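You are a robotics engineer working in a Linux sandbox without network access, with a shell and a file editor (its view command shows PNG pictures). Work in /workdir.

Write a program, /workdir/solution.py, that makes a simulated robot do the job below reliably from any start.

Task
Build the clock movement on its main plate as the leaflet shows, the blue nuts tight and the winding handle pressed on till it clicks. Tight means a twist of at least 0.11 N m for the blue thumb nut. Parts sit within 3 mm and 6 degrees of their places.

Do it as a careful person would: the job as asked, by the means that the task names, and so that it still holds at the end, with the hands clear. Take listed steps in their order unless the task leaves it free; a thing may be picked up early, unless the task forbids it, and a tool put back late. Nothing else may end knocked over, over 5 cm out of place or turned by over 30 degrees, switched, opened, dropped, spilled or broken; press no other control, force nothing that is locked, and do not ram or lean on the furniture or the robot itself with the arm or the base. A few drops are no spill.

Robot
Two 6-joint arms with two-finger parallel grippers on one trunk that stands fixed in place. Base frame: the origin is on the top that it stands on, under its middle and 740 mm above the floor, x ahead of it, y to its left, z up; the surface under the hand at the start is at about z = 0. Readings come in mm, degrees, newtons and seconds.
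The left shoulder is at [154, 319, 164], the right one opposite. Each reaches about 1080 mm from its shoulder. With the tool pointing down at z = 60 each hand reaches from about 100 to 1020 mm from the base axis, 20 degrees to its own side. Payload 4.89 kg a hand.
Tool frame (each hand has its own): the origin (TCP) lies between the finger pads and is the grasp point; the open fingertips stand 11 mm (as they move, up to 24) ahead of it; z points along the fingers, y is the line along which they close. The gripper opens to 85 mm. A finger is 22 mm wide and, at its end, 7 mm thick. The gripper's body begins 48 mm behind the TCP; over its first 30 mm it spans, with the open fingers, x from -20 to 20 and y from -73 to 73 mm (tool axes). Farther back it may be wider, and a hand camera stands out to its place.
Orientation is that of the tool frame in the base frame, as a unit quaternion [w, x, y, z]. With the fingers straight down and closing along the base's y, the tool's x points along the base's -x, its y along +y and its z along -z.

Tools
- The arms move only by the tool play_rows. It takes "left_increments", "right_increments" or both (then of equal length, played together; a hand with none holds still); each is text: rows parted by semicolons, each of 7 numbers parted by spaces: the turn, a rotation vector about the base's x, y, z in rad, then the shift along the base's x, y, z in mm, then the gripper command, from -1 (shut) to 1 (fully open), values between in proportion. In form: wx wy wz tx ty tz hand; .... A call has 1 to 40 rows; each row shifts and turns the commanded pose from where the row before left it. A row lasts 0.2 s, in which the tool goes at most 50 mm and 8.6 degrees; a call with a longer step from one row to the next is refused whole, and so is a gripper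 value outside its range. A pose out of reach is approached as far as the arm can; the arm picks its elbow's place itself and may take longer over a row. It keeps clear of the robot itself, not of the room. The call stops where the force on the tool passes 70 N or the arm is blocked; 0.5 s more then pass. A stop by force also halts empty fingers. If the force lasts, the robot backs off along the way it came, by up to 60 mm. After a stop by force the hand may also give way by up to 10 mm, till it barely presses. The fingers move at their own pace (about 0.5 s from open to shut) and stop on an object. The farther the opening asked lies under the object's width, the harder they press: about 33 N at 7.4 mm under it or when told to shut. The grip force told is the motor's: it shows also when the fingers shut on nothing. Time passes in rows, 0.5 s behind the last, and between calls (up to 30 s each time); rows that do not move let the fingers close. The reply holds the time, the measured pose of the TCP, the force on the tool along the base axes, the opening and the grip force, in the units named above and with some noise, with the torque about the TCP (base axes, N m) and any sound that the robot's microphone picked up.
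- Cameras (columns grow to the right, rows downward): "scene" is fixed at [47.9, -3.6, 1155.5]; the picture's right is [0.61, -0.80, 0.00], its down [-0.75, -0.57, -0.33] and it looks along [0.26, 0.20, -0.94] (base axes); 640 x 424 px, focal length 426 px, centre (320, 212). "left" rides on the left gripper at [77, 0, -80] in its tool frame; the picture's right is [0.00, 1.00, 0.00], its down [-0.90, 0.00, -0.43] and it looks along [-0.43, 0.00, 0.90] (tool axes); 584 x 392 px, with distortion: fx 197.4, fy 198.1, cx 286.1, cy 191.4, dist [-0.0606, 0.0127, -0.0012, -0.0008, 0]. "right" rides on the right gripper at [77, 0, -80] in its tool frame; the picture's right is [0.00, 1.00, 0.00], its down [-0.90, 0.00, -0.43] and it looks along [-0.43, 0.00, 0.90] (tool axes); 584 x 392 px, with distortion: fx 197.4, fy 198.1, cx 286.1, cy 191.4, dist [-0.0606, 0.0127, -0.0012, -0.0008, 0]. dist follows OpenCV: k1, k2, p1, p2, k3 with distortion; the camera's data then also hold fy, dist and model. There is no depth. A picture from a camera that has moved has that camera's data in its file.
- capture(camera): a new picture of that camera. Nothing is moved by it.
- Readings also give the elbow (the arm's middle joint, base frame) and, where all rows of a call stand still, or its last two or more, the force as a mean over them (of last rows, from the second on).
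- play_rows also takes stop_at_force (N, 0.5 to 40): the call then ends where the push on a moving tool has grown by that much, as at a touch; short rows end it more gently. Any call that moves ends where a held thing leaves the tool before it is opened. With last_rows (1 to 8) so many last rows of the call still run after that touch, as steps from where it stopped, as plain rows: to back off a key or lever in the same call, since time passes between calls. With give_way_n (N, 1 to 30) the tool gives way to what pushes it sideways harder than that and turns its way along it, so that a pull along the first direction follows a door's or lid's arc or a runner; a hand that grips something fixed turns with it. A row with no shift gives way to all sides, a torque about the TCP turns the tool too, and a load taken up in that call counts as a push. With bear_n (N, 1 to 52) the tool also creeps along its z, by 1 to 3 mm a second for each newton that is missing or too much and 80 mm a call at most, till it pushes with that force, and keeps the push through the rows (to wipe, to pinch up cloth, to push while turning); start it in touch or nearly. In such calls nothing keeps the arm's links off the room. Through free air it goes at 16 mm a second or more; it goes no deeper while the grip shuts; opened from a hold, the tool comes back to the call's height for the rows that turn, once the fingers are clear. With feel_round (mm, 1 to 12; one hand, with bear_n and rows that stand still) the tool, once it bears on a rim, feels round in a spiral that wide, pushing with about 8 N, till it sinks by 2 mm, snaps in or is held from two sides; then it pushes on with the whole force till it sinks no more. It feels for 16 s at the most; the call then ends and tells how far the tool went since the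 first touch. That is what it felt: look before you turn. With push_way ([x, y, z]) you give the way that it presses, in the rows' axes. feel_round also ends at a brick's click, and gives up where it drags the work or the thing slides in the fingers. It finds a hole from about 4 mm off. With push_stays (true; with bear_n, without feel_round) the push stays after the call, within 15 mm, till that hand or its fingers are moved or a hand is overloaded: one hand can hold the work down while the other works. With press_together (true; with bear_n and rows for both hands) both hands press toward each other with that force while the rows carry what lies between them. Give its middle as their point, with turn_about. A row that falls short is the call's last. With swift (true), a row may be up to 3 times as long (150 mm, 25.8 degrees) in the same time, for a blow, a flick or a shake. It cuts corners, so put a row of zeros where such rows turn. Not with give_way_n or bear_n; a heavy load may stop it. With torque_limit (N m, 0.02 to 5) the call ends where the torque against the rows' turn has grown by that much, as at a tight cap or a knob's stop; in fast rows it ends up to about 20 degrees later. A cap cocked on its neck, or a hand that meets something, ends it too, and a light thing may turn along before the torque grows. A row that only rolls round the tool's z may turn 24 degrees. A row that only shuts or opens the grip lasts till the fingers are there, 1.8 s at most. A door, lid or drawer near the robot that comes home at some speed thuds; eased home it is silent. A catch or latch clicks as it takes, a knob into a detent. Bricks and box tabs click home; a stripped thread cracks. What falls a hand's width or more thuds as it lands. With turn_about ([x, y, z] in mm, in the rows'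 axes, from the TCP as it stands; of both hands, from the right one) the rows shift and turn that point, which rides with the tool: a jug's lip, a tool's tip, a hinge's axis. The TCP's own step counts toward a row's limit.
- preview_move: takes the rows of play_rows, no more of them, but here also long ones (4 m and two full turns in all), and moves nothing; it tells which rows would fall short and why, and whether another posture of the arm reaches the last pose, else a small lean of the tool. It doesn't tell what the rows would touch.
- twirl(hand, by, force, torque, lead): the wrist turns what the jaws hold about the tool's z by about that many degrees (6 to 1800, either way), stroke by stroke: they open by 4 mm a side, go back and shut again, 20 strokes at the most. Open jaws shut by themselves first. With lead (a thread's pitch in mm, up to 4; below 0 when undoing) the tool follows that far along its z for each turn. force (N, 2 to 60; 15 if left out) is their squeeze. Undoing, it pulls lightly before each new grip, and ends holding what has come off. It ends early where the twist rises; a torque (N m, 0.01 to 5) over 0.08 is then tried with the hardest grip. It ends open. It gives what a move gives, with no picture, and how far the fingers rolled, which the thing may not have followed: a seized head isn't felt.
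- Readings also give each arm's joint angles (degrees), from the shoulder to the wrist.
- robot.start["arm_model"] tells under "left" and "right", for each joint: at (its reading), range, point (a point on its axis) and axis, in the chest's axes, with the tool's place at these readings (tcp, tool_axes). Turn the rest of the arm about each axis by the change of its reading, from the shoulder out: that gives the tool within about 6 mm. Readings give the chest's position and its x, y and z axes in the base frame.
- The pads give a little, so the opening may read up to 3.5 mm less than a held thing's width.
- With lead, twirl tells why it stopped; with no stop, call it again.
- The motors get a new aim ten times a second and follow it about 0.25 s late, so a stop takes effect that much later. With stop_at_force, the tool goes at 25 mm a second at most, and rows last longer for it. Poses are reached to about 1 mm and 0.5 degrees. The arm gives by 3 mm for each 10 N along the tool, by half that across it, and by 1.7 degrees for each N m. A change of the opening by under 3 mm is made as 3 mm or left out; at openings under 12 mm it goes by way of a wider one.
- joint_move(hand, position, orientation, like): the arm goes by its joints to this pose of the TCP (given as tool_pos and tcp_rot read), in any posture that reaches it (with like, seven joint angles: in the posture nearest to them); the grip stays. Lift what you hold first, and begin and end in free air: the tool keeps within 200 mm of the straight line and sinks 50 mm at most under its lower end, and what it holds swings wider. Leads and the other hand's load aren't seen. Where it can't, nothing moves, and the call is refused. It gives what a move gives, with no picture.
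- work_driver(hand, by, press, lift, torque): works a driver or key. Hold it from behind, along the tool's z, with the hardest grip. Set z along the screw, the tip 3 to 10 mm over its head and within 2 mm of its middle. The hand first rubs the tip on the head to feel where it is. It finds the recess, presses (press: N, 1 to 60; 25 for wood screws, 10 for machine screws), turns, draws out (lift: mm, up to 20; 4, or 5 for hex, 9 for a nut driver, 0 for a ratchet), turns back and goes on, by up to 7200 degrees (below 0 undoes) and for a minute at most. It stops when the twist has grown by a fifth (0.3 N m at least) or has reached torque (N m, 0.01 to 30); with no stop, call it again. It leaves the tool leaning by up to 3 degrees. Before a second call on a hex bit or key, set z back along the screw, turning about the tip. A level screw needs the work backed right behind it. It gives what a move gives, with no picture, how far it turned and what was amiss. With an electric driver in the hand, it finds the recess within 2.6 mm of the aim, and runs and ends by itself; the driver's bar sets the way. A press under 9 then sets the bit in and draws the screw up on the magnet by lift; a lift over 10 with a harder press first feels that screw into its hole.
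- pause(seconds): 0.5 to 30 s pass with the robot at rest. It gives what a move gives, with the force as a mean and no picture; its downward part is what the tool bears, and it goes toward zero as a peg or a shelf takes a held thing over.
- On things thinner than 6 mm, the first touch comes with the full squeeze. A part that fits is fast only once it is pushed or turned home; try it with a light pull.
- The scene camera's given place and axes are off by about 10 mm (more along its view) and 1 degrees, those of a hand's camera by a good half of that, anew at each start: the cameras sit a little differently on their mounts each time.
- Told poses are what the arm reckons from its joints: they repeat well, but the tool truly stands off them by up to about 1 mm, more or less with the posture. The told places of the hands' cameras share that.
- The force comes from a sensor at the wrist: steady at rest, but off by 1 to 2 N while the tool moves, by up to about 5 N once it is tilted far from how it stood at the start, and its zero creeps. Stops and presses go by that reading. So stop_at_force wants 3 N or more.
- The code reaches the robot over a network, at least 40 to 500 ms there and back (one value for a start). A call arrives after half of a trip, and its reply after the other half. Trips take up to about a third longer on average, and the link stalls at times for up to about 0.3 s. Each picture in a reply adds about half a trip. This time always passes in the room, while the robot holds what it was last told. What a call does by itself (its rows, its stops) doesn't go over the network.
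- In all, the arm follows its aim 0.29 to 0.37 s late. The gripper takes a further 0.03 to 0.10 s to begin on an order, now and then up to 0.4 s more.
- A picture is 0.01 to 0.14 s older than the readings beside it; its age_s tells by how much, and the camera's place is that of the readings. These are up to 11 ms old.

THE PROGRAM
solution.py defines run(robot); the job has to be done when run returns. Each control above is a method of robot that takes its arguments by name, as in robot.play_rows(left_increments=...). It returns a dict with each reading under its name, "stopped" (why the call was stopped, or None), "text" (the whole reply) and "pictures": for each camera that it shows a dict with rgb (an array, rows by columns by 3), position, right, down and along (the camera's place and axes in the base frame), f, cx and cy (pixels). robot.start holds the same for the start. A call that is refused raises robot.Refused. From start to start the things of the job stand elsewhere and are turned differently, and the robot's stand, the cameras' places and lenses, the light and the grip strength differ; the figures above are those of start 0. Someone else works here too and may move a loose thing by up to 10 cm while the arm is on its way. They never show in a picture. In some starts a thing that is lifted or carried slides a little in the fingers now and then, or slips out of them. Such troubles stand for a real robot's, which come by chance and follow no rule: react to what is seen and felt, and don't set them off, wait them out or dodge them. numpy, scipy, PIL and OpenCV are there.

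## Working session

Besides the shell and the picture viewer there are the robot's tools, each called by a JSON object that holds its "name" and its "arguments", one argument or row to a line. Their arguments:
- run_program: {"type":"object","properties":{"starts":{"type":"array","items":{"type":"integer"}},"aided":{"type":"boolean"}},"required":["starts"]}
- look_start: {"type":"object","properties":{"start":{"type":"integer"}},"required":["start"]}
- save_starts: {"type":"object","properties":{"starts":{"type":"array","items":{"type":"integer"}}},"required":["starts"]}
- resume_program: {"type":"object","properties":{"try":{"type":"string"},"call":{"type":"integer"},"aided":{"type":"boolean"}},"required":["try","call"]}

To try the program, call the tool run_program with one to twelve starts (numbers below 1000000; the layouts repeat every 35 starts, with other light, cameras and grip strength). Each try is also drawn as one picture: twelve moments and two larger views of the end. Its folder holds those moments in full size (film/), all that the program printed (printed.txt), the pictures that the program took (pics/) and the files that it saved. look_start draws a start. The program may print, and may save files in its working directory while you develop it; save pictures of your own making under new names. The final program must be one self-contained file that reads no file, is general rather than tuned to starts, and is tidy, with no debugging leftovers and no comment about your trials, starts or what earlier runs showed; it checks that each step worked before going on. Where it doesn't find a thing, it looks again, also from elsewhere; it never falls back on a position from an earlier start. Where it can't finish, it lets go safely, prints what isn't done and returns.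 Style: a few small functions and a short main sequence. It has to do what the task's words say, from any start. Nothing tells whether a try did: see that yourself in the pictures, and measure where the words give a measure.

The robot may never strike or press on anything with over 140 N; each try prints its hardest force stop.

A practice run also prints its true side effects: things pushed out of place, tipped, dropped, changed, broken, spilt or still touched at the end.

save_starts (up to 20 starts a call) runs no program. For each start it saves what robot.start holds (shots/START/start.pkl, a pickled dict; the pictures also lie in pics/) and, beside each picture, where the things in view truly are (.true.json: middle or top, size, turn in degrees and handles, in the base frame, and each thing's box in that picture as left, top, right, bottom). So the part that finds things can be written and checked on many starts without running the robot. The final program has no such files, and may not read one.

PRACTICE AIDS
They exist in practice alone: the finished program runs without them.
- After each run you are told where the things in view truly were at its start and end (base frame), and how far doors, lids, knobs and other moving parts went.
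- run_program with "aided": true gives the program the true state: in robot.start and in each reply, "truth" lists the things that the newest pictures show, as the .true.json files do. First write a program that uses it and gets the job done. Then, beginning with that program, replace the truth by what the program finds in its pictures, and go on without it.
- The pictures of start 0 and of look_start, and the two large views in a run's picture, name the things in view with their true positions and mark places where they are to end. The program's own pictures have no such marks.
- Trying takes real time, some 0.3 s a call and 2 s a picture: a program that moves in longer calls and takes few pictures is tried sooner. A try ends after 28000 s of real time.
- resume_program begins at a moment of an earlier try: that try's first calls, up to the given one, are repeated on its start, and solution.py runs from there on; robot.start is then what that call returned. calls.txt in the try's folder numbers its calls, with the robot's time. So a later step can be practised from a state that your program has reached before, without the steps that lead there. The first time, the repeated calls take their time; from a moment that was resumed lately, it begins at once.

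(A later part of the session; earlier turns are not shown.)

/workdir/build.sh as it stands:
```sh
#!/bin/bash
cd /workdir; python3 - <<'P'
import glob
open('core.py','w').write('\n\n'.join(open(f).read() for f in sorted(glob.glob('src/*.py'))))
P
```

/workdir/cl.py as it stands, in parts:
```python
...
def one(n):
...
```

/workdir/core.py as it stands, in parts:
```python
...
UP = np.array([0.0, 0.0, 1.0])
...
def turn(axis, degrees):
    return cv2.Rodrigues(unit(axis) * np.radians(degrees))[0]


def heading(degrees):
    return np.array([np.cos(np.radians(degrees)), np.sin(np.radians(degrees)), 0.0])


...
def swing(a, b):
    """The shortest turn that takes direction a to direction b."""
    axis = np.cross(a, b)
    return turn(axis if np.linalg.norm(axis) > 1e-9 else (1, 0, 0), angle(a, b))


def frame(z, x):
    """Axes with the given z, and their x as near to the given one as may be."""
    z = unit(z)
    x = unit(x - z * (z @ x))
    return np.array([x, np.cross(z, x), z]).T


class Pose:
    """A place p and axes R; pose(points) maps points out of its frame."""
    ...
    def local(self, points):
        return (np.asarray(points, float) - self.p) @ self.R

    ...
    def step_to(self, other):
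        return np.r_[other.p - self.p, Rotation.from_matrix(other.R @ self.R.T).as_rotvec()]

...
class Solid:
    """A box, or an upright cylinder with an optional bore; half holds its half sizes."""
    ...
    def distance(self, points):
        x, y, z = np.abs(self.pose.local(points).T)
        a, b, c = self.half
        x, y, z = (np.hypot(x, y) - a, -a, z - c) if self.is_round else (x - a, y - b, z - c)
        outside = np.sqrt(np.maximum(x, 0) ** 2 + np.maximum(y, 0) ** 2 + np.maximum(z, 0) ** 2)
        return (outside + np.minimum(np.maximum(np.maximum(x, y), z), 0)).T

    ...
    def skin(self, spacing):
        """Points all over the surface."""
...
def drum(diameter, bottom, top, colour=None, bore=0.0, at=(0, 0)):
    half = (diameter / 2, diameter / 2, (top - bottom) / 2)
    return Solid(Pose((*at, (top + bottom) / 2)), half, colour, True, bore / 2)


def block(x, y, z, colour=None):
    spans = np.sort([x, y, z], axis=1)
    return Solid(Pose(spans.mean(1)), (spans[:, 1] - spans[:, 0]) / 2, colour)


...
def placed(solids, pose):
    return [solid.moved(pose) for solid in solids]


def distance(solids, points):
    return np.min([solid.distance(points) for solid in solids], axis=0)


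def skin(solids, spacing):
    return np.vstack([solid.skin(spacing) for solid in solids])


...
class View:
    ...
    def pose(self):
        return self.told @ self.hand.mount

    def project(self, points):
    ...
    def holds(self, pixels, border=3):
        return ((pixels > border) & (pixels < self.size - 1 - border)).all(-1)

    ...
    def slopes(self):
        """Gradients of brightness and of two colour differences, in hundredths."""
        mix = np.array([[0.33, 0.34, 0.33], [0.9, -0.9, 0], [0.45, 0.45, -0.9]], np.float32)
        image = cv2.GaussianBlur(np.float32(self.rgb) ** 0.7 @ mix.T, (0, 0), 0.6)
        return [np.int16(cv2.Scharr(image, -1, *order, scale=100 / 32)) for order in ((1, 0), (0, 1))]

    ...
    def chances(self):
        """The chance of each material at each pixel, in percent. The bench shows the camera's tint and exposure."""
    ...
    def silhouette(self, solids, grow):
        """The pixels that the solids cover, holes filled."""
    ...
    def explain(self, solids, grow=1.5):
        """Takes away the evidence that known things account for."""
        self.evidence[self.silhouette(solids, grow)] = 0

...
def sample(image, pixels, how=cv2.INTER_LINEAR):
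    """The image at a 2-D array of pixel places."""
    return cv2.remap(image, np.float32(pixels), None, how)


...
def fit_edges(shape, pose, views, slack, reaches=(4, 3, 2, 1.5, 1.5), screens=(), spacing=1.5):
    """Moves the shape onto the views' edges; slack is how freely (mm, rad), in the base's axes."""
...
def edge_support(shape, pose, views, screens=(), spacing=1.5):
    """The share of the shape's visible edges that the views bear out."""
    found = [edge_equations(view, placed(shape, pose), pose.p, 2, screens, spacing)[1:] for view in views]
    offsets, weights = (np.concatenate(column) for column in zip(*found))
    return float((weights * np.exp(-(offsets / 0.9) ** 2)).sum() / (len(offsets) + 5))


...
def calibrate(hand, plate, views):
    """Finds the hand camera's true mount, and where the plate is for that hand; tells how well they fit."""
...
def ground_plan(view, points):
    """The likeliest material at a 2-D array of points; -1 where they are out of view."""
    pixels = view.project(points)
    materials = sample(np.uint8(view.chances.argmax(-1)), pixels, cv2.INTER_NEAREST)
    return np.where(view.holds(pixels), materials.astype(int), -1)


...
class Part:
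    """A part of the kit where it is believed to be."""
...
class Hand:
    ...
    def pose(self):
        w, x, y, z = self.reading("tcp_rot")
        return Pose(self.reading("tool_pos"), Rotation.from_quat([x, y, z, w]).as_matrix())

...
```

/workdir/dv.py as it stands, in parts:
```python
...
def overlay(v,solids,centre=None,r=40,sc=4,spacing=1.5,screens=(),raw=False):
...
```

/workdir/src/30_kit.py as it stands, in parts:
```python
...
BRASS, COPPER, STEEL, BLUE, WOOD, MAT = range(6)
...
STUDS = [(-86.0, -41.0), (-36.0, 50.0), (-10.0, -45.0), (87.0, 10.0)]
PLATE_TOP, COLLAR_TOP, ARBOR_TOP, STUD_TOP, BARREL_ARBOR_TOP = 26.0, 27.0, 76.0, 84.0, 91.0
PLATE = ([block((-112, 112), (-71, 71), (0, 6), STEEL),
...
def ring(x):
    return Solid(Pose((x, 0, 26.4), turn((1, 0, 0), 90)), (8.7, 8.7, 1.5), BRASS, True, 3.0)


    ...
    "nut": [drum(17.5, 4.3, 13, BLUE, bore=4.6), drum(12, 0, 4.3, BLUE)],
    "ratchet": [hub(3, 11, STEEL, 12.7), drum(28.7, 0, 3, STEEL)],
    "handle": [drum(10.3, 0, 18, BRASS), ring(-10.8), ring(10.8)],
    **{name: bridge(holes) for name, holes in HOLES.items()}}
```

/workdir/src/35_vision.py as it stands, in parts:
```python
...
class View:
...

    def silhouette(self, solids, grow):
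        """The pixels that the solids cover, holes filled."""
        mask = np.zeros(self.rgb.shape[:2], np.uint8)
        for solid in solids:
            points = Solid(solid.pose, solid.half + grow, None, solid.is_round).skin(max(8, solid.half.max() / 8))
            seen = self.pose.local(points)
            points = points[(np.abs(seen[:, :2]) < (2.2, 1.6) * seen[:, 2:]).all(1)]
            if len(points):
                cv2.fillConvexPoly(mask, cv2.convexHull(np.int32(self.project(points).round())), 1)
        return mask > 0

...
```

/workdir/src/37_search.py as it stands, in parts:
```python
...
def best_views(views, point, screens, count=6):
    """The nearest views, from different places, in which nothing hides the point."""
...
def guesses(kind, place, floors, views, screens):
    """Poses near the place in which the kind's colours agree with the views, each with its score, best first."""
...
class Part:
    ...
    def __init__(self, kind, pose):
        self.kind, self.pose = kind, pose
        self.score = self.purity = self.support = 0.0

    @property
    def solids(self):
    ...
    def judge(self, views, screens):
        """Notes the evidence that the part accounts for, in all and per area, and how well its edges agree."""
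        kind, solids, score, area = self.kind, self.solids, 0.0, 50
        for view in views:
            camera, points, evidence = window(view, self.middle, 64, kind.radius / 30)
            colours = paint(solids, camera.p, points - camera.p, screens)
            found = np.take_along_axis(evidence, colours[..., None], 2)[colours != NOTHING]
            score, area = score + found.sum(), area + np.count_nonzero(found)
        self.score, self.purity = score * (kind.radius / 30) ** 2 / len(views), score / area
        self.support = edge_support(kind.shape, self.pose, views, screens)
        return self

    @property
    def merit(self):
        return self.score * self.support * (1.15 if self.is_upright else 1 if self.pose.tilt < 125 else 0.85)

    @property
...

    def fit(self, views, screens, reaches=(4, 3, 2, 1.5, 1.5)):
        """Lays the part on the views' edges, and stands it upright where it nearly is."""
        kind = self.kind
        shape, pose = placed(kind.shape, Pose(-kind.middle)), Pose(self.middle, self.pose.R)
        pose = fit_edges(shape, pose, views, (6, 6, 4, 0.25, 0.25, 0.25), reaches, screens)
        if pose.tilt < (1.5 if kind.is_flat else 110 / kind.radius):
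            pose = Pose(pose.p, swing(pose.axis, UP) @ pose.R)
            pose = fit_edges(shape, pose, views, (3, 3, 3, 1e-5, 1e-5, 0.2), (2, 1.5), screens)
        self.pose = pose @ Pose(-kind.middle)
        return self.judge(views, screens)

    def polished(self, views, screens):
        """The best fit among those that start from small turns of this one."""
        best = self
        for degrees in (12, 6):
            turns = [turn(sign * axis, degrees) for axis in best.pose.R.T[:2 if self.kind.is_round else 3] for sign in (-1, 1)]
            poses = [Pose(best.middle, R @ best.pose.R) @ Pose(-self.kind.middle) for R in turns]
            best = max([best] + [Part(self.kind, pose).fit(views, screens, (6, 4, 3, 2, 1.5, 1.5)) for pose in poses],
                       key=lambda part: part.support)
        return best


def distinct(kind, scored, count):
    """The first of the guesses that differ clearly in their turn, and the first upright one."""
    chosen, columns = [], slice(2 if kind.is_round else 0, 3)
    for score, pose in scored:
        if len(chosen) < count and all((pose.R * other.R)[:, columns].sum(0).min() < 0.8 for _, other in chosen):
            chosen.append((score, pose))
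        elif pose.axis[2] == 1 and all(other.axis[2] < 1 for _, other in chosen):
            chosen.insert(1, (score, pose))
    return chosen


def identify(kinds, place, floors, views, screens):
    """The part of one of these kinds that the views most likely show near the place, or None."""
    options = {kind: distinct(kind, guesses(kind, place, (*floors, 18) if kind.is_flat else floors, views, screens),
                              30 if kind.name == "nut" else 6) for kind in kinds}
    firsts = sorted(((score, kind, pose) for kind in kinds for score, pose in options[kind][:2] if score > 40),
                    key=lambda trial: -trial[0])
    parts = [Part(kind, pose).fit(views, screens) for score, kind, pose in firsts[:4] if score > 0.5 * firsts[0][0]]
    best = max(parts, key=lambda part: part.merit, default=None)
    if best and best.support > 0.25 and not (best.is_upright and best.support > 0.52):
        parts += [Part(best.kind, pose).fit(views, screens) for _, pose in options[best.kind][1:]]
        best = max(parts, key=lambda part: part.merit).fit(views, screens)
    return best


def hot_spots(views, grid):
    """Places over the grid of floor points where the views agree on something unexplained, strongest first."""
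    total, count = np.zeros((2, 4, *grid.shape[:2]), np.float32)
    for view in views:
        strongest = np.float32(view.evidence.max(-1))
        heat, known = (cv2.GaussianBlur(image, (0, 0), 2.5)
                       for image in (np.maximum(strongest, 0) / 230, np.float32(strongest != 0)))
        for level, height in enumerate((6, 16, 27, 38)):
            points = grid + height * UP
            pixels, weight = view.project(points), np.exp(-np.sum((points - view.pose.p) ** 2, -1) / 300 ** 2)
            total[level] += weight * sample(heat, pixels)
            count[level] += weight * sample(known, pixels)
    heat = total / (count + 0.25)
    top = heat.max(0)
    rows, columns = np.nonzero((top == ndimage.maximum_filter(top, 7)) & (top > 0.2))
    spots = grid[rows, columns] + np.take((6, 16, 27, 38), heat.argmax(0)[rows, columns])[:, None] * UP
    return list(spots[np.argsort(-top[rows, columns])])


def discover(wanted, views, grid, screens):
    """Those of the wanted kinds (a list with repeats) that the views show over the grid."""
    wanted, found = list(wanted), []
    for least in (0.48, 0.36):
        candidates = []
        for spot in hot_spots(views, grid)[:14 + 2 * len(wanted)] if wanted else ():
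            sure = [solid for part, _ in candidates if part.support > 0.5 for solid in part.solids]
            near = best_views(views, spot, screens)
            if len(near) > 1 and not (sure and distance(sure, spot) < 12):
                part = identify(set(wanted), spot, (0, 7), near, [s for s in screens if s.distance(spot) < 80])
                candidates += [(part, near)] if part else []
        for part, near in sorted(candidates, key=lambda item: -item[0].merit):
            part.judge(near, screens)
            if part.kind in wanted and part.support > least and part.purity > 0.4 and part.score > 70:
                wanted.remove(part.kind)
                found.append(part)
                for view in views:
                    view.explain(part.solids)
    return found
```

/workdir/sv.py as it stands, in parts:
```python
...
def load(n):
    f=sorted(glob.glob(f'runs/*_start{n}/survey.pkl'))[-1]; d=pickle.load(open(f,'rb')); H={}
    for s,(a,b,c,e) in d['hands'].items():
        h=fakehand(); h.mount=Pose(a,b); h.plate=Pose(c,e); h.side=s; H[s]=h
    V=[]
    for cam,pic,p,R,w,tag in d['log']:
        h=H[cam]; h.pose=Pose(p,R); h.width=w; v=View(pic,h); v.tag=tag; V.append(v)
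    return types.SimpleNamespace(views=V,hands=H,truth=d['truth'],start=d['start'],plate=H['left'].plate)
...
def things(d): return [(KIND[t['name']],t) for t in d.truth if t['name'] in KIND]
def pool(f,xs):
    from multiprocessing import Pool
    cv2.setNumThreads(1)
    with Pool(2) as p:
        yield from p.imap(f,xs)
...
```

```bash
cd /workdir && cat > clv.py <<'P'
from det import *
rows=[]
for a in sys.argv[1:]:
    n,k=a.split(','); d=load(int(n)); tag,k,p,R=[r for r in pickle.load(open(f'v/cl{n}.pkl','rb')) if r[1]==k][0]
    P=Part(KINDS[k],Pose(p,R)); row=[]
    for v in [v for v in d.views if v.tag==tag]:
        r=int(1.25*max(P.kind.radius,16)*197/v.pose.local(P.middle)[2])
        row+=[cv2.resize(overlay(v,s,P.middle,r,4,2),(230,230),interpolation=cv2.INTER_AREA) for s in([],P.solids)]
    rows.append(np.hstack(row))
cv2.imwrite('v/m.png',np.vstack(rows))
P
python3 clv.py 2,barrel 7,ratchet 26,ratchet 4,handle 14,handle 8,handle
```

```text
(no output)
```

View /workdir/v/m.png

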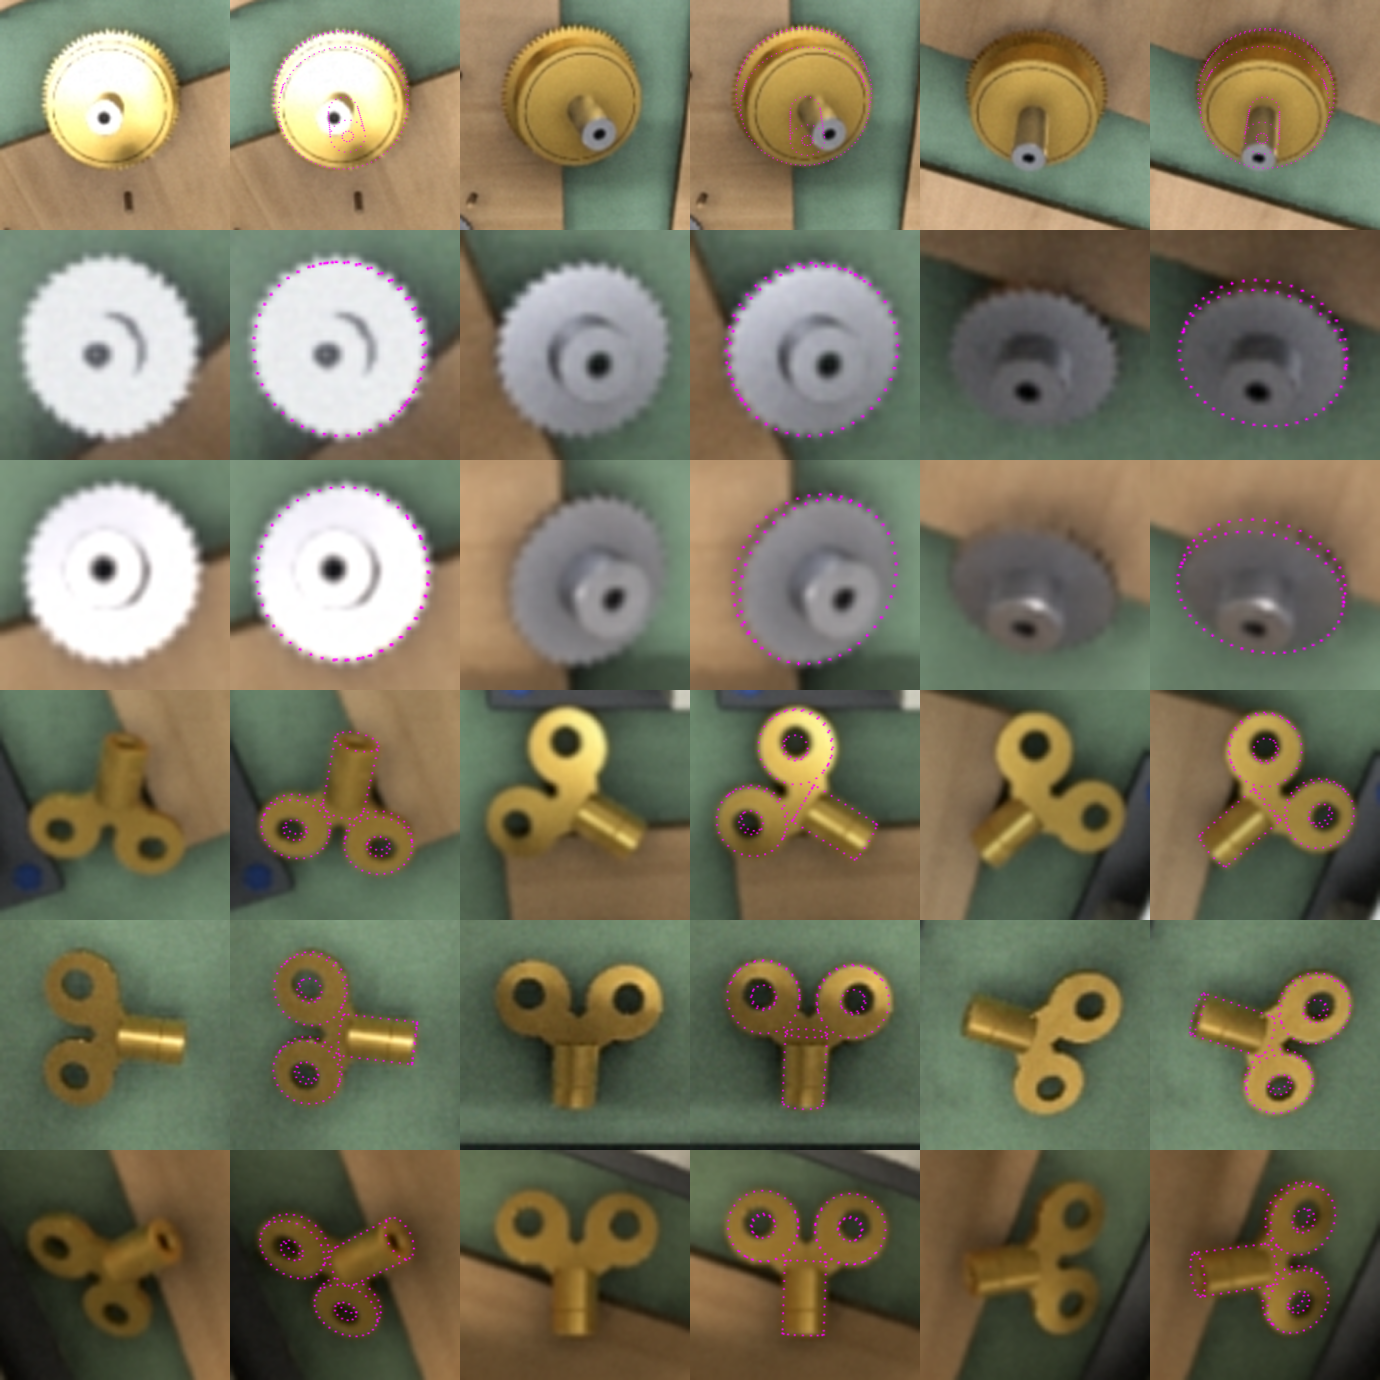

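```bash
cd /workdir && python3 - <<'P'
s=open('src/30_kit.py').read()
s=s.replace('''drum(28.7, 0, 3, STEEL)]''','''drum(28.7, 0, 3, STEEL, bore=3.8)]''')
s=s.replace('''[drum(10.3, 0, 18, BRASS), ring(-10.8), ring(10.8)]''','''[drum(10.3, 0, 15.7, BRASS), block((-7, 7), (-1.5, 1.5), (15.7, 22), BRASS), ring(-10.8), ring(10.8)]''')
s=s.replace("BRASS, True, 3.0)","BRASS, True, 3.3)")
open('src/30_kit.py','w').write(s)
s=open('src/37_search.py').read()
s=s.replace('''        return self.score * self.support * (1.15 if self.is_upright else 1 if self.pose.tilt < 125 else 0.85)
''','''        likely = 1.15 if self.is_upright else 1 if self.pose.tilt < 125 else 0.8
        return self.score * self.support * likely * np.interp(self.bottom, (-5, -2), (0.5, 1))
''')
old=s[s.index("    def fit(self, views"):s.index("def distinct")]
new='''    def fit(self, views, screens, reaches=(4, 3, 2, 1.5, 1.5)):
        """Lays the part on the views' edges, and stands it upright where that fits as well."""
        kind = self.kind
        shape, pose = placed(kind.shape, Pose(-kind.middle)), Pose(self.middle, self.pose.R)
        pose = fit_edges(shape, pose, views, (6, 6, 4, 0.25, 0.25, 0.25), reaches, screens)
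        if pose.tilt < (3 if kind.is_flat else 130 / kind.radius):
            level = Pose(pose.p, swing(pose.axis, UP) @ pose.R)
            level = fit_edges(shape, level, views, (3, 3, 3, 1e-5, 1e-5, 0.2), (2, 1.5), screens)
            if edge_support(shape, level, views, screens) > edge_support(shape, pose, views, screens) - 0.04:
                pose = level
        self.pose = pose @ Pose(-kind.middle)
        return self.judge(views, screens)

    def polished(self, views, screens):
        """The best fit among those that start from small turns of this one."""
        best, pivot = self, self.kind.skin.mean(0)
        for degrees, first in ((14, 0), (7, 30)):
            turns = [turn(heading(first + a), degrees) for a in range(0, 360, 60)]
            turns += [turn(UP, degrees * k) for k in (-3, -1, 1, 3) if not self.kind.is_round]
            poses = [best.pose @ Pose(pivot - R @ pivot, R) for R in turns]
            best = max([best] + [Part(self.kind, pose).fit(views, screens, (6, 4, 3, 2, 1.5, 1.5)) for pose in poses],
                       key=lambda part: part.support * part.merit)
        return best


'''
s=s.replace(old,new)
open('src/37_search.py','w').write(s)
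P
./build.sh; export OMP_NUM_THREADS=1 OPENBLAS_NUM_THREADS=1; time python3 cl.py 1 2 4 7 8 11 13 14 21 25 26 28 29 31
```

```text
1 pill@322,202[3] t87:87>87 e0.9 su0.79>0.79 | nut@371,126[3] t10:9>9 e0.8 su0.74>0.75
2 barr@411,404[3] t14:3>13 e1.0 su0.50>0.60 | nut@385,186[3] t90:89>89 e1.8 su0.70>0.70
4 hand@386,-421[3] t101:99>99 e0.8 su0.54>0.54 | four@203,-245[3] t64:66>66 e1.7 su0.52>0.53
7 barr@195,333[3] t10:3>9 e2.0 su0.58>0.67 | ratc@281,408[3] t18:18>18 e1.8 su0.64>0.64 | nut@209,103[3] t90:85>90 e1.9 su0.60>0.64
8 cent@350,99[3] t46:46>46 e0.4 su0.53>0.53 | esca@204,101[3] t75:73>71 e0.9 su0.48>0.49 | nut@503,92[3] t19:18>19 e0.5 su0.79>0.79 | nut@383,-100[3] t90:93>93 e0.6 su0.58>0.58 | hand@387,-33[3] t117:116>115 e0.7 su0.51>0.51
11 bala@200,140[3] t67:68>66 e2.2 su0.38>0.56 | pill@298,-69[3] t90:89>89 e1.1 su0.78>0.78
13 fork@398,14[3] t69:65>65 e9.2 su0.53>0.53 | pill@348,-170[3] t90:89>89 e0.7 su0.72>0.72 | pill@180,-131[3] t90:89>89 e1.1 su0.70>0.70 | nut@382,-101[3] t59:57>57 e0.9 su0.62>0.62
14 hand@186,68[3] t102:99>99 e1.3 su0.57>0.57
21 bala@209,33[3] t66:66>64 e0.9 su0.38>0.50 | nut@276,93[3] t90:88>88 e0.5 su0.66>0.66 | four@484,320[3] t64:72>63 e1.9 su0.41>0.49
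25 pill@521,-365[3] t63:63>63 e1.1 su0.77>0.77 | cent@199,-348[3] t45:45>45 e0.9 su0.50>0.50 | bala@273,-194[3] t55:54>54 e1.2 su0.54>0.54 | hand@210,-407[3] t91:91>91 e0.8 su0.56>0.56
26 thir@369,315[3] t55:56>56 e1.1 su0.55>0.55 | ratc@450,301[3] t27:26>26 e1.0 su0.61>0.61
28 cent@215,60[3] t58:64>57 e0.9 su0.46>0.55
29 barr@188,204[3] t9:7>8 e1.0 su0.64>0.67 | thir@294,84[3] t66:71>67 e1.3 su0.49>0.56 | fork@246,107[3] t63:77>62 e7.7 su0.43>0.53
31 barr@502,371[3] t16:4>16 e1.0 su0.46>0.65
real	0m30.934s
user	0m53.877s
sys	0m0.495s
```

```bash
cd /workdir && python3 - <<'P'
s=open('src/37_search.py').read()
old=s[s.index("def discover("):]
new='''def discover(wanted, views, grid, screens, hunches=()):
    """Those of the wanted kinds (a list with repeats) that the views show over the grid or near the hunches."""
    wanted, found = list(wanted), []

    def around(point):
        return best_views(views, point, screens), [solid for solid in screens if solid.distance(point) < 80]

    for least in (0.48, 0.36):
        candidates = [Part(part.kind, part.pose).fit(*around(part.middle)) for part in hunches
                      if part.kind in wanted and around(part.middle)[0]]
        for spot in hot_spots(views, grid)[:10 + 2 * len(wanted)] if wanted else ():
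            sure = [solid for part in candidates if part.support > 0.5 and part.purity > 0.5 for solid in part.solids]
            if len(around(spot)[0]) > 1 and not (sure and distance(sure, spot) < 12):
                candidates += identify(set(wanted), spot, *around(spot))
        for part in sorted(candidates, key=lambda part: -part.merit):
            if part.kind in wanted and part.judge(part.views, part.screens).is_real(least):
                wanted.remove(part.kind)
                found.append(part if part.is_upright and part.support > 0.62 else part.polished())
                for view in views:
                    view.explain(found[-1].solids)
    return found


class Floor:
    """The bench round the plate: where boards lie on it, and how much bare mat there is round each place."""

    def __init__(self, plate, views):
        self.corner = Pose(plate((-420, -305, 0)) * (1, 1, 0), frame(UP, plate.R[:, 0]))
        x, y = np.meshgrid(np.arange(0, 810, 3), np.arange(0, 557, 3))
        self.grid = self.corner(np.dstack([x, y, 0 * x]))
        mat, wood, seen = np.zeros((3, *x.shape))
        for view in views:
            plan = ground_plan(view, self.grid + 4 * UP)
            weight = np.exp(-np.sum((self.grid - view.pose.p) ** 2, -1) / 200 ** 2)
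            mat, wood, seen = mat + weight * (plan == MAT), wood + weight * (plan == WOOD), seen + weight * (plan >= 0)
        board = ndimage.binary_opening((ndimage.gaussian_filter(wood - mat, 0.8) > 0) & (y < 527), np.ones((5, 5)))
        self.to_board = 3 * (ndimage.distance_transform_edt(~board) - ndimage.distance_transform_edt(board))
        self.room = 3 * ndimage.distance_transform_edt(np.pad(mat > 0.5 * seen + 0.01, 1))[1:-1, 1:-1]

    def gap(self, points):
        """How high the points are over the bench or a board, whose edges count as slopes."""
        cells = np.moveaxis(self.corner.local(points)[..., 1::-1] / 3, -1, 0)
        aside = ndimage.map_coordinates(self.to_board, cells, order=1, mode="nearest")
        return points[..., 2] - np.interp(aside, (1, 4), (BOARD_TOP, 0))

    def around(self, centre, reach):
        column, row = np.int32(self.corner.local(centre)[:2] / 3)
        rows, columns = (np.clip(np.arange(k - reach // 3, k + reach // 3), 0, n - 1)
                         for k, n in zip((row, column), self.room.shape))
        return self.grid[np.ix_(rows, columns)]
'''
s=s.replace(old,new)
old=s[s.index("def identify("):s.index("def hot_spots")]
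new='''def identify(kinds, place, views, screens):
    """A list with the part of one of these kinds that the views most likely show near the place, if any."""
    floors = (PLATE_TOP,) if screens and distance(screens, np.r_[place[:2], 24]) < 0 else (0, 7)
    options = {kind: distinct(kind, guesses(kind, place, (*floors, 18) if kind.is_flat else floors, views, screens),
                              30 if kind.name == "nut" else 6) for kind in kinds}
    firsts = sorted(((score, kind, pose) for kind in kinds for score, pose in options[kind][:2] if score > 40),
                    key=lambda trial: -trial[0])
    parts = [Part(kind, pose).fit(views, screens) for score, kind, pose in firsts[:4] if score > 0.5 * firsts[0][0]]
    best = max(parts, key=lambda part: part.merit, default=None)
    if best and best.support > 0.25 and not (best.is_upright and best.support > 0.52):
        parts += [Part(best.kind, pose).fit(views, screens) for _, pose in options[best.kind][1:]]
        best = max(parts, key=lambda part: part.merit).fit(views, screens)
    return [best] if best else []


'''
s=s.replace(old,new)
s=s.replace('''        self.score = self.purity = self.support = 0.0
''','''        self.score = self.purity = self.support = 0.0
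        self.views, self.screens = [], []
''')
s=s.replace('''        self.support = edge_support(kind.shape, self.pose, views, screens)
        return self
''','''        self.support = edge_support(kind.shape, self.pose, views, screens)
        self.views, self.screens = views, screens
        return self

    def is_real(self, least):
        return self.support > least and self.purity > 0.4 and self.score > 70
''')
s=s.replace("def polished(self, views, screens):","def polished(self):")
s=s.replace('''            best = max([best] + [Part(self.kind, pose).fit(views, screens, (6, 4, 3, 2, 1.5, 1.5)) for pose in poses],
                       key=lambda part: part.support * part.merit)
''','''            fits = [Part(self.kind, pose).fit(self.views, self.screens, (6, 4, 3, 2, 1.5, 1.5)) for pose in poses]
            best = max([best] + fits, key=lambda part: part.support * part.merit)
''')
open('src/37_search.py','w').write(s)
s=open('src/30_kit.py').read()
s=s.replace("PLATE_TOP, COLLAR_TOP, ARBOR_TOP, STUD_TOP, BARREL_ARBOR_TOP = 26.0, 27.0, 76.0, 84.0, 91.0","BOARD_TOP, PLATE_TOP, COLLAR_TOP, ARBOR_TOP, STUD_TOP, BARREL_ARBOR_TOP = 8.0, 26.0, 27.0, 76.0, 84.0, 91.0")
open('src/30_kit.py','w').write(s)
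P
./build.sh; cat > fl.py <<'P'
from det import *
ims=[]
for n in map(int,sys.argv[1:]):
    d=load(n); F=Floor(d.plate,[v for v in d.views if v.tag in('cal','survey')])
    im=np.zeros((*F.room.shape,3),np.uint8); im[F.to_board<0]=(60,130,200); im[F.room>0]=(0,90,0); im[F.room>30]=(0,160,0); im[F.room>45]=(0,230,0)
    im=cv2.resize(im,None,fx=2,fy=2,interpolation=cv2.INTER_NEAREST)
    for k,t in things(d): cv2.circle(im,tuple(np.int32(F.corner.local(t['centre'])[:2]/1.5)),3,(255,255,255) if t['tilt']<5 else (0,0,255),-1)
    for p in((0,0,0),(60,420,0),(60,-420,0)): cv2.circle(im,tuple(np.int32(F.corner.local(p)[:2]/1.5)),int((224 if p[0] else 100)/1.5),(255,0,255),1)
    ims.append(im[::-1])
cv2.imwrite('v/m.png',np.vstack([np.hstack(ims[i:i+3]) for i in range(0,len(ims),3)]))
P
export OMP_NUM_THREADS=1 OPENBLAS_NUM_THREADS=1; python3 fl.py 0 4 8 10 13 25
```

```text
(no output)
```

View /workdir/v/m.png

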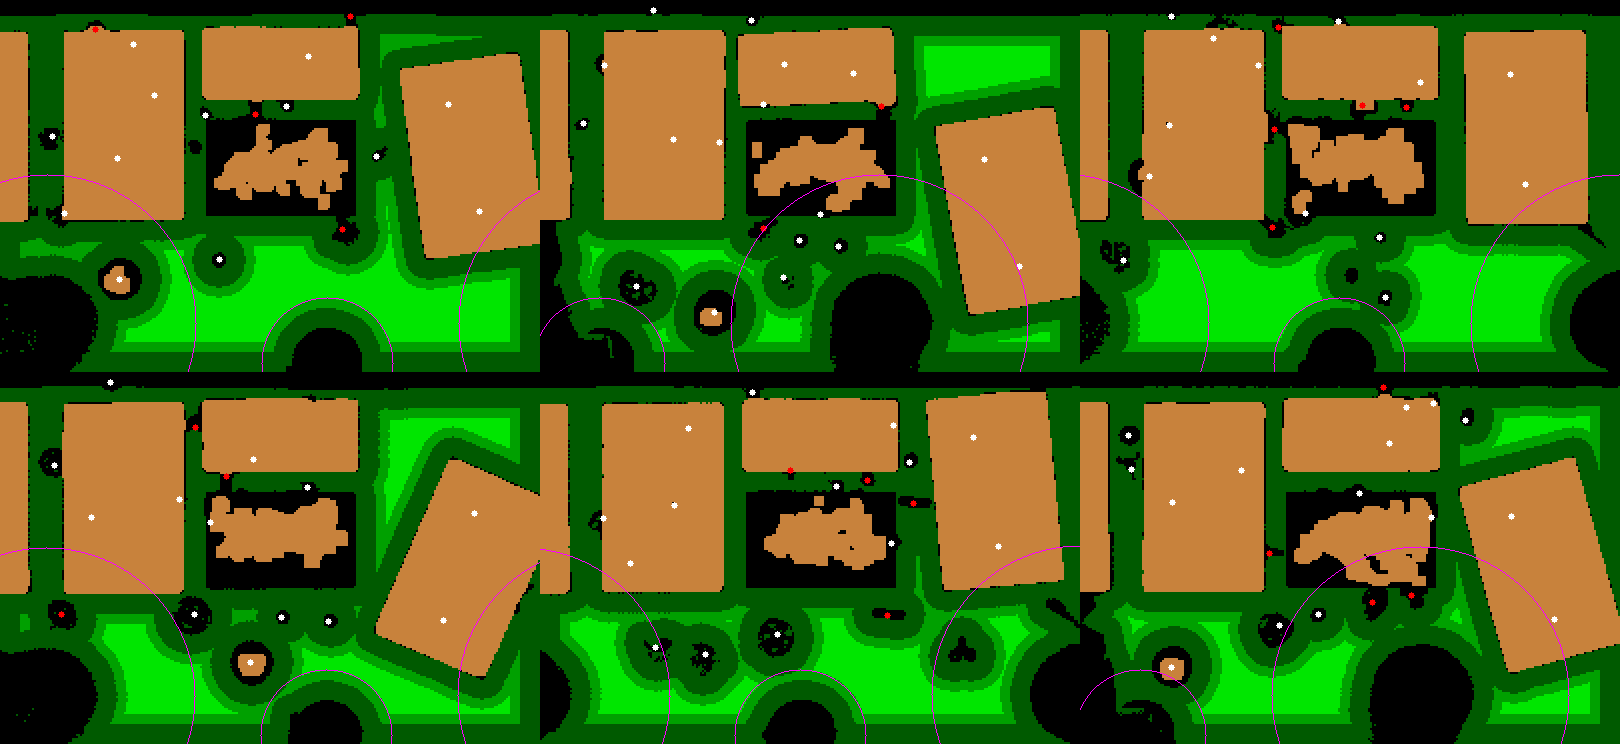

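```bash
cd /workdir && cat > fl2.py <<'P'
from det import *
ims=[]
for n in map(int,sys.argv[1:]):
    d=load(n); V=[v for v in d.views if v.tag in('cal','survey')]; F=Floor(d.plate,V)
    G=cv2.resize(F.grid,None,fx=2,fy=2); tot=np.zeros(G.shape[:2]); W=tot+.05
    for v in V:
        r=np.float32(v.rgb[...,0]); c=cv2.morphologyEx(r,cv2.MORPH_CLOSE,np.ones((9,9))); dark=cv2.GaussianBlur(1-r/(c+1),(0,0),.8)
        P=G+14*UP; px=v.project(P); w=np.exp(-np.sum((G-v.pose.p)**2,-1)/200**2)*v.holds(px)*(sample(np.uint8(v.silhouette(v.own_hand,2)),px)==0)
        tot+=w*np.sqrt(np.maximum(sample(dark,px),0)); W+=w
    m=(tot/W)**2
    im=cv2.cvtColor(np.uint8(np.clip(m*600,0,255)),cv2.COLOR_GRAY2BGR)
    for k,t in things(d): cv2.circle(im,tuple(np.int32(F.corner.local(t['centre'])[:2]/1.5)),3,(0,255,0) if t['tilt']<5 else (0,0,255),-1)
    ims.append(im[::-1])
cv2.imwrite('v/m.png',np.vstack([np.hstack(ims[i:i+3]) for i in range(0,len(ims),3)]))
P
export OMP_NUM_THREADS=1 OPENBLAS_NUM_THREADS=1; python3 fl2.py 0 4 8 10 13 25
```

```text
(no output)
```

View /workdir/v/m.png

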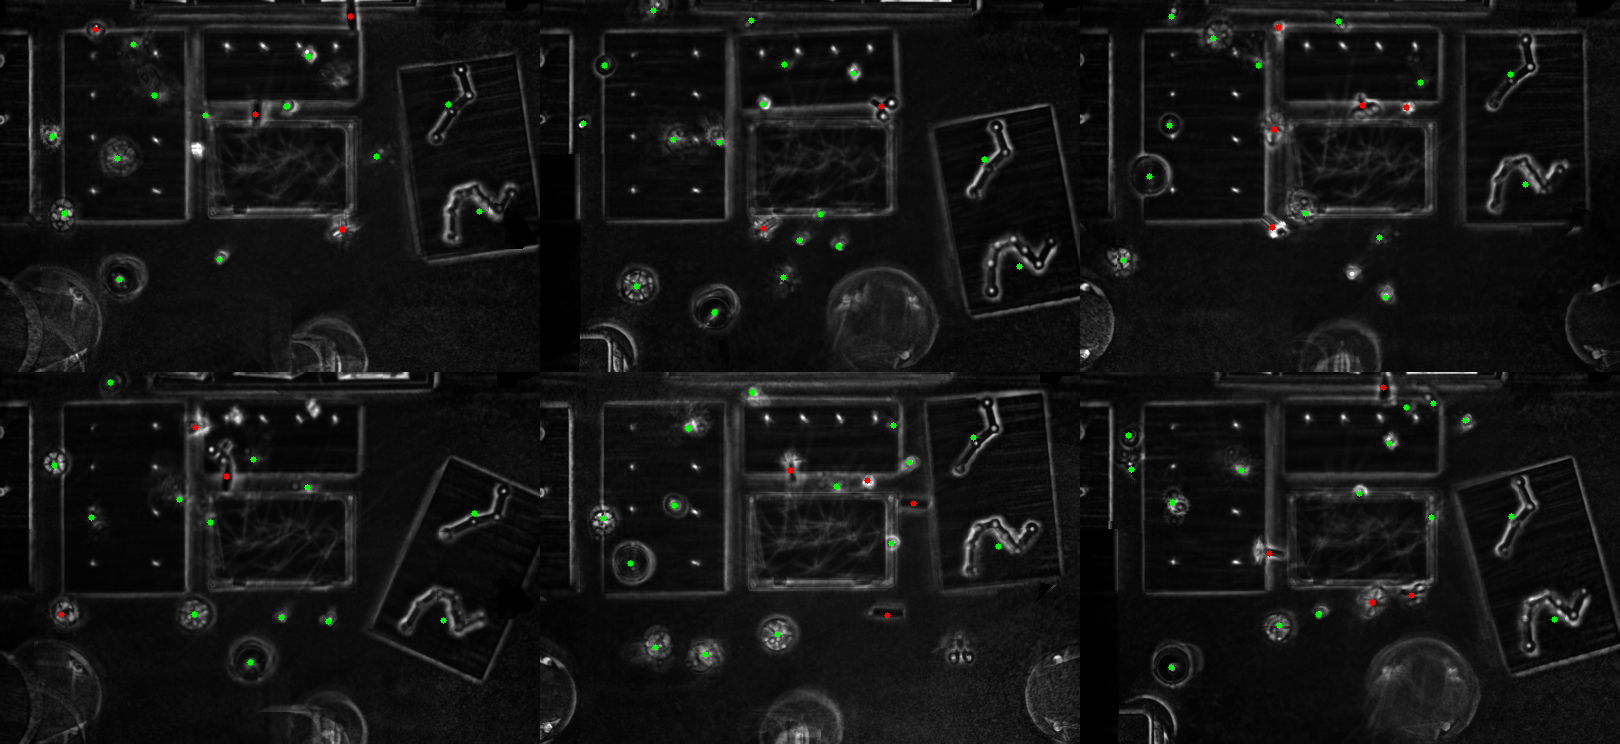

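```bash
cd /workdir && python3 - <<'P'
s=open('src/37_search.py').read()
old=s[s.index("class Floor:"):]
new='''class Floor:
    """The bench round the plate: the boards on it, their pegs, and how much bare room there is round each place."""

    def __init__(self, plate, views):
        self.corner = Pose(plate((-420, -305, 0)) * (1, 1, 0), frame(UP, plate.R[:, 0]))
        x, y = np.meshgrid(np.arange(0, 870, 3), np.arange(0, 557, 3))
        self.grid = self.corner(np.dstack([x, y, 0 * x]))
        mat, wood, marks, seen = np.zeros((4, *x.shape))
        for view in views:
            plan, pixels = ground_plan(view, self.grid + 4 * UP), view.project(self.grid + 14 * UP)
            weight = np.exp(-np.sum((self.grid - view.pose.p) ** 2, -1) / 200 ** 2) * (plan >= 0)
            weight *= sample(np.uint8(view.silhouette(view.own_hand, 2)), pixels) == 0
            mat, wood, seen = mat + weight * (plan == MAT), wood + weight * (plan == WOOD), seen + weight
            marks += weight * np.sqrt(sample(view.dark_marks(), pixels))
        marks /= seen + 0.05
        on_mat = (y < 527) & (np.abs(plate.local(self.grid)[..., :2]) > (115, 74)).any(-1)
        self.boards = self.oblongs(on_mat & (wood > mat))
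        pegs = self.grid[(marks == ndimage.maximum_filter(marks, 9)) & (marks > 0.3)]
        self.pegs = [drum(6, 0, 19, at=peg[:2]) for peg in pegs if self.inside(peg) > 12]
        bare = on_mat & (mat + wood > 0.6 * seen + 0.01) & (marks < 0.27) & (np.abs(self.inside(self.grid)) > 3)
        self.room = 3 * ndimage.distance_transform_edt(np.pad(bare, 1))[1:-1, 1:-1]

    def oblongs(self, mask):
        disc = cv2.getStructuringElement(cv2.MORPH_ELLIPSE, (15, 15))
        solid = cv2.morphologyEx(np.uint8(ndimage.binary_fill_holes(mask)), cv2.MORPH_OPEN, disc)
        outlines = cv2.findContours(solid, cv2.RETR_EXTERNAL, cv2.CHAIN_APPROX_SIMPLE)[0]
        return [Solid(self.corner @ Pose((3 * x, 3 * y, BOARD_TOP - 50), turn(UP, yaw)), (1.5 * a, 1.5 * b, 50), WOOD)
                for (x, y), (a, b), yaw in map(cv2.minAreaRect, outlines)]

    def inside(self, points):
        """How far the points lie inside a board's outline; negative outside."""
        return -np.min([board.distance(points * (1, 1, 0) - 40 * UP) for board in self.boards], axis=0, initial=99)

    def gap(self, points):
        """How high the points are over the bench or a board, whose edges count as slopes."""
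        return points[..., 2] - np.interp(self.inside(points), (-3.5, -1.5), (0, BOARD_TOP))

    def around(self, centre, reach):
        column, row = np.int32(self.corner.local(centre)[:2] / 3)
        rows, columns = (np.unique(np.clip(np.arange(k - reach // 3, k + reach // 3), 0, n - 1))
                         for k, n in zip((row, column), self.room.shape))
        return self.grid[np.ix_(rows, columns)]
'''
s=s.replace(old,new)
s=s.replace("np.min([board.distance(points * (1, 1, 0) - 40 * UP) for board in self.boards], axis=0, initial=99)","np.min([board.distance(points * (1, 1, 0) - 40 * UP) for board in self.boards], axis=0, initial=99)")
open('src/37_search.py','w').write(s)
s=open('src/35_vision.py').read()
s=s.replace('''    def silhouette(self''','''    def dark_marks(self):
        """By what share each pixel is darker than its close surroundings."""
        red = np.float32(self.rgb[..., 0])
        return cv2.GaussianBlur(1 - red / (cv2.morphologyEx(red, cv2.MORPH_CLOSE, np.ones((9, 9))) + 1), (0, 0), 0.8)

    def silhouette(self''')
open('src/35_vision.py','w').write(s)
P
./build.sh; cat > fl.py <<'P'
from det import *
def one(n):
    d=load(n); F=Floor(d.plate,[v for v in d.views if v.tag in('cal','survey')])
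    im=np.zeros((*F.room.shape,3),np.uint8); im[F.room>0]=(0,70,0); im[F.room>20]=(0,140,0); im[F.room>30]=(0,220,0)
    u=lambda p:tuple(np.int32(np.round(F.corner.local(p)[:2]/3)))
    for b in F.boards: cv2.polylines(im,[np.int32([u(b.pose(b.half*s)) for s in((1,1,1),(1,-1,1),(-1,-1,1),(-1,1,1))])],True,(60,130,255))
    for p in F.pegs: cv2.circle(im,u(p.pose.p),2,(255,255,0),-1)
    for k,t in things(d): cv2.circle(im,u(t['centre']),2,(255,255,255) if t['tilt']<5 else (0,0,255),-1)
    return im[::-1],[np.round(b.half[:2]*2).astype(int).tolist() for b in F.boards]
ims,bs=zip(*pool(one,range(35)))
print(bs[:8])
cv2.imwrite('v/m.png',np.vstack([np.hstack(ims[i:i+5]) for i in range(0,len(ims),5)]))
P
export OMP_NUM_THREADS=1 OPENBLAS_NUM_THREADS=1; python3 fl.py
```

```text
([[111, 234], [177, 291], [39, 282], [184, 291]], [[114, 234], [285, 204], [306, 48], [330, 273], [42, 45]], [[108, 231], [282, 180], [285, 42], [183, 290]], [[108, 234], [282, 180], [42, 285], [183, 289]], [[234, 112], [180, 282], [45, 282], [184, 289]], [[233, 110], [285, 183], [39, 285], [296, 187]], [[108, 237], [177, 285], [285, 42], [184, 289]], [[108, 234], [285, 39], [183, 291], [289, 182]])
```

View /workdir/v/m.png

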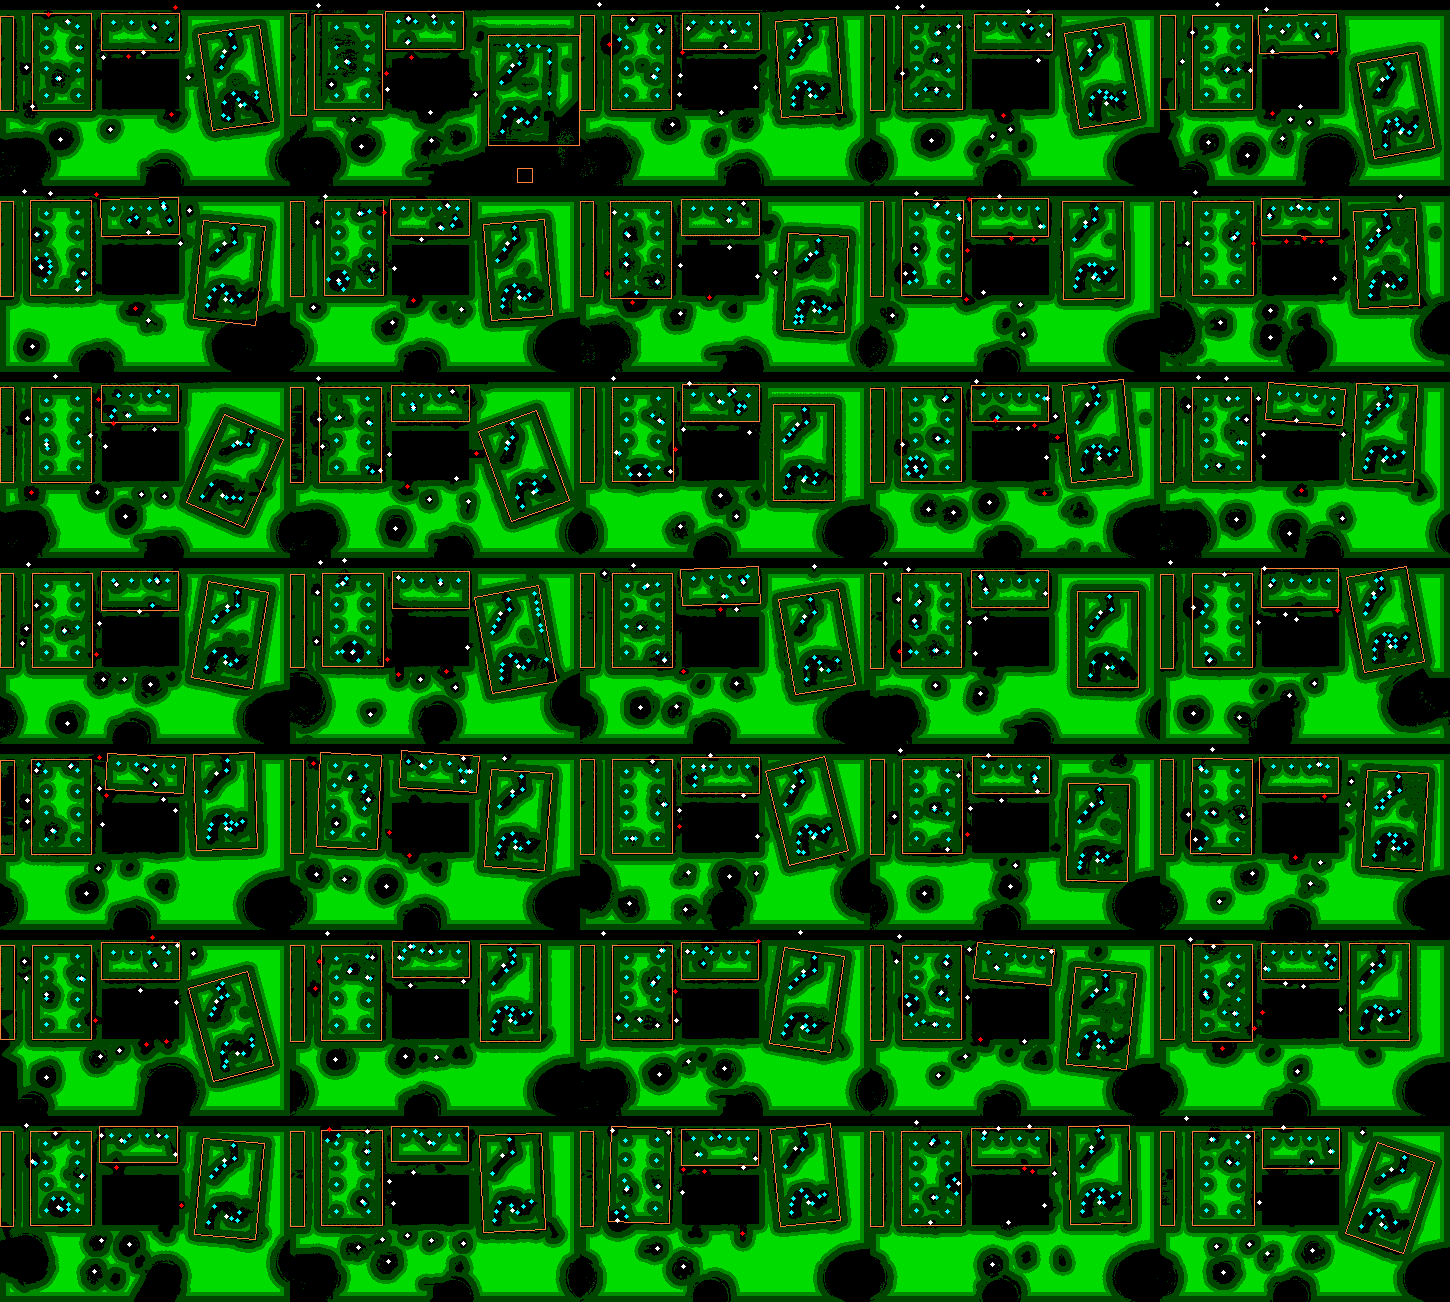

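```bash
cd /workdir && export OMP_NUM_THREADS=1 OPENBLAS_NUM_THREADS=1; python3 - <<'P'
from det import *
import glob
for n in (1,16,3):
    d=load(n); print(n,glob.glob(f'runs/*_start{n}/survey.pkl'),[t['centre'] for t in d.truth if 'plate' in t['name']])
    for s,h in d.hands.items():
        V=[v for v in d.views if v.tag=='cal' and v.hand is h]
        print(s,len(V),h.plate.p,h.mount.p,Pose().step_to(h.mount)[3:]*57,edge_support(PLATE,h.plate,V,spacing=3))
        su=calibrate(h,Pose(h.plate.p*(1,1,0),frame(UP,h.plate.R[:,0])),V); print('   ',h.plate.p,h.mount.p,Pose().step_to(h.mount)[3:]*57,su)
d=load(1); V=[v for v in d.views if v.tag in('cal','survey') and v.hand.side=='right']
col=np.uint8([[0,220,255],[0,0,255],[255,255,255],[255,80,0],[60,100,160],[0,120,0]])
ims=[x for v in V[-6:] for x in(v.rgb[::2,::2,::-1],col[v.chances.argmax(-1)][::2,::2])]
cv2.imwrite('v/m.png',np.vstack([np.hstack(ims[i:i+4]) for i in range(0,12,4)]))
P
```

```text
1 ['runs/017_start1/survey.pkl'] []
left 7 [291.44  69.29  -0.95] [ 3.59 -1.09  9.26] [0.02 0.42 0.63] 0.6659125498580276
    [291.46  69.32  -0.  ] [ 3.59 -0.67  8.49] [0.01 0.43 0.63] 0.6558461296360878
right 7 [291.74  69.77  -1.25] [ 5.37 -2.99 -5.31] [-0.45  0.4   0.11] 0.6880430533554136
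    [291.77  69.82  -0.  ] [ 5.31 -2.6  -6.35] [-0.51  0.42  0.1 ] 0.673991549585935
16 ['runs/019_start16/survey.pkl'] []
left 7 [241.13  20.88  -1.19] [ 2.52  8.57 -0.  ] [0.34 0.15 0.12] 0.6518797848781174
    [241.11  20.92  -0.  ] [ 2.58  9.08 -0.98] [0.33 0.14 0.1 ] 0.6408947623196873
right 7 [243.46  18.75  -1.22] [-1.58  2.86 10.48] [-0.17  0.15 -0.08] 0.6798667631458976
    [243.49  18.7   -0.  ] [-1.67  3.49  9.47] [-0.15  0.17 -0.06] 0.6628099325421328
3 ['runs/017_start3/survey.pkl'] []
left 7 [292.26 -29.88  -0.52] [ 1.03  5.11 -3.51] [0.22 0.03 0.33] 0.6501008330513091
    [292.26 -29.87  -0.  ] [ 0.99  5.36 -3.92] [0.22 0.04 0.33] 0.647246788758167
right 7 [290.97 -30.77  -0.94] [6.44 0.31 6.27] [-0.17  0.26 -0.05] 0.6786135662704296
    [290.95 -30.77  -0.  ] [6.43 0.67 5.53] [-0.2   0.27 -0.1 ] 0.6667074375685518
```

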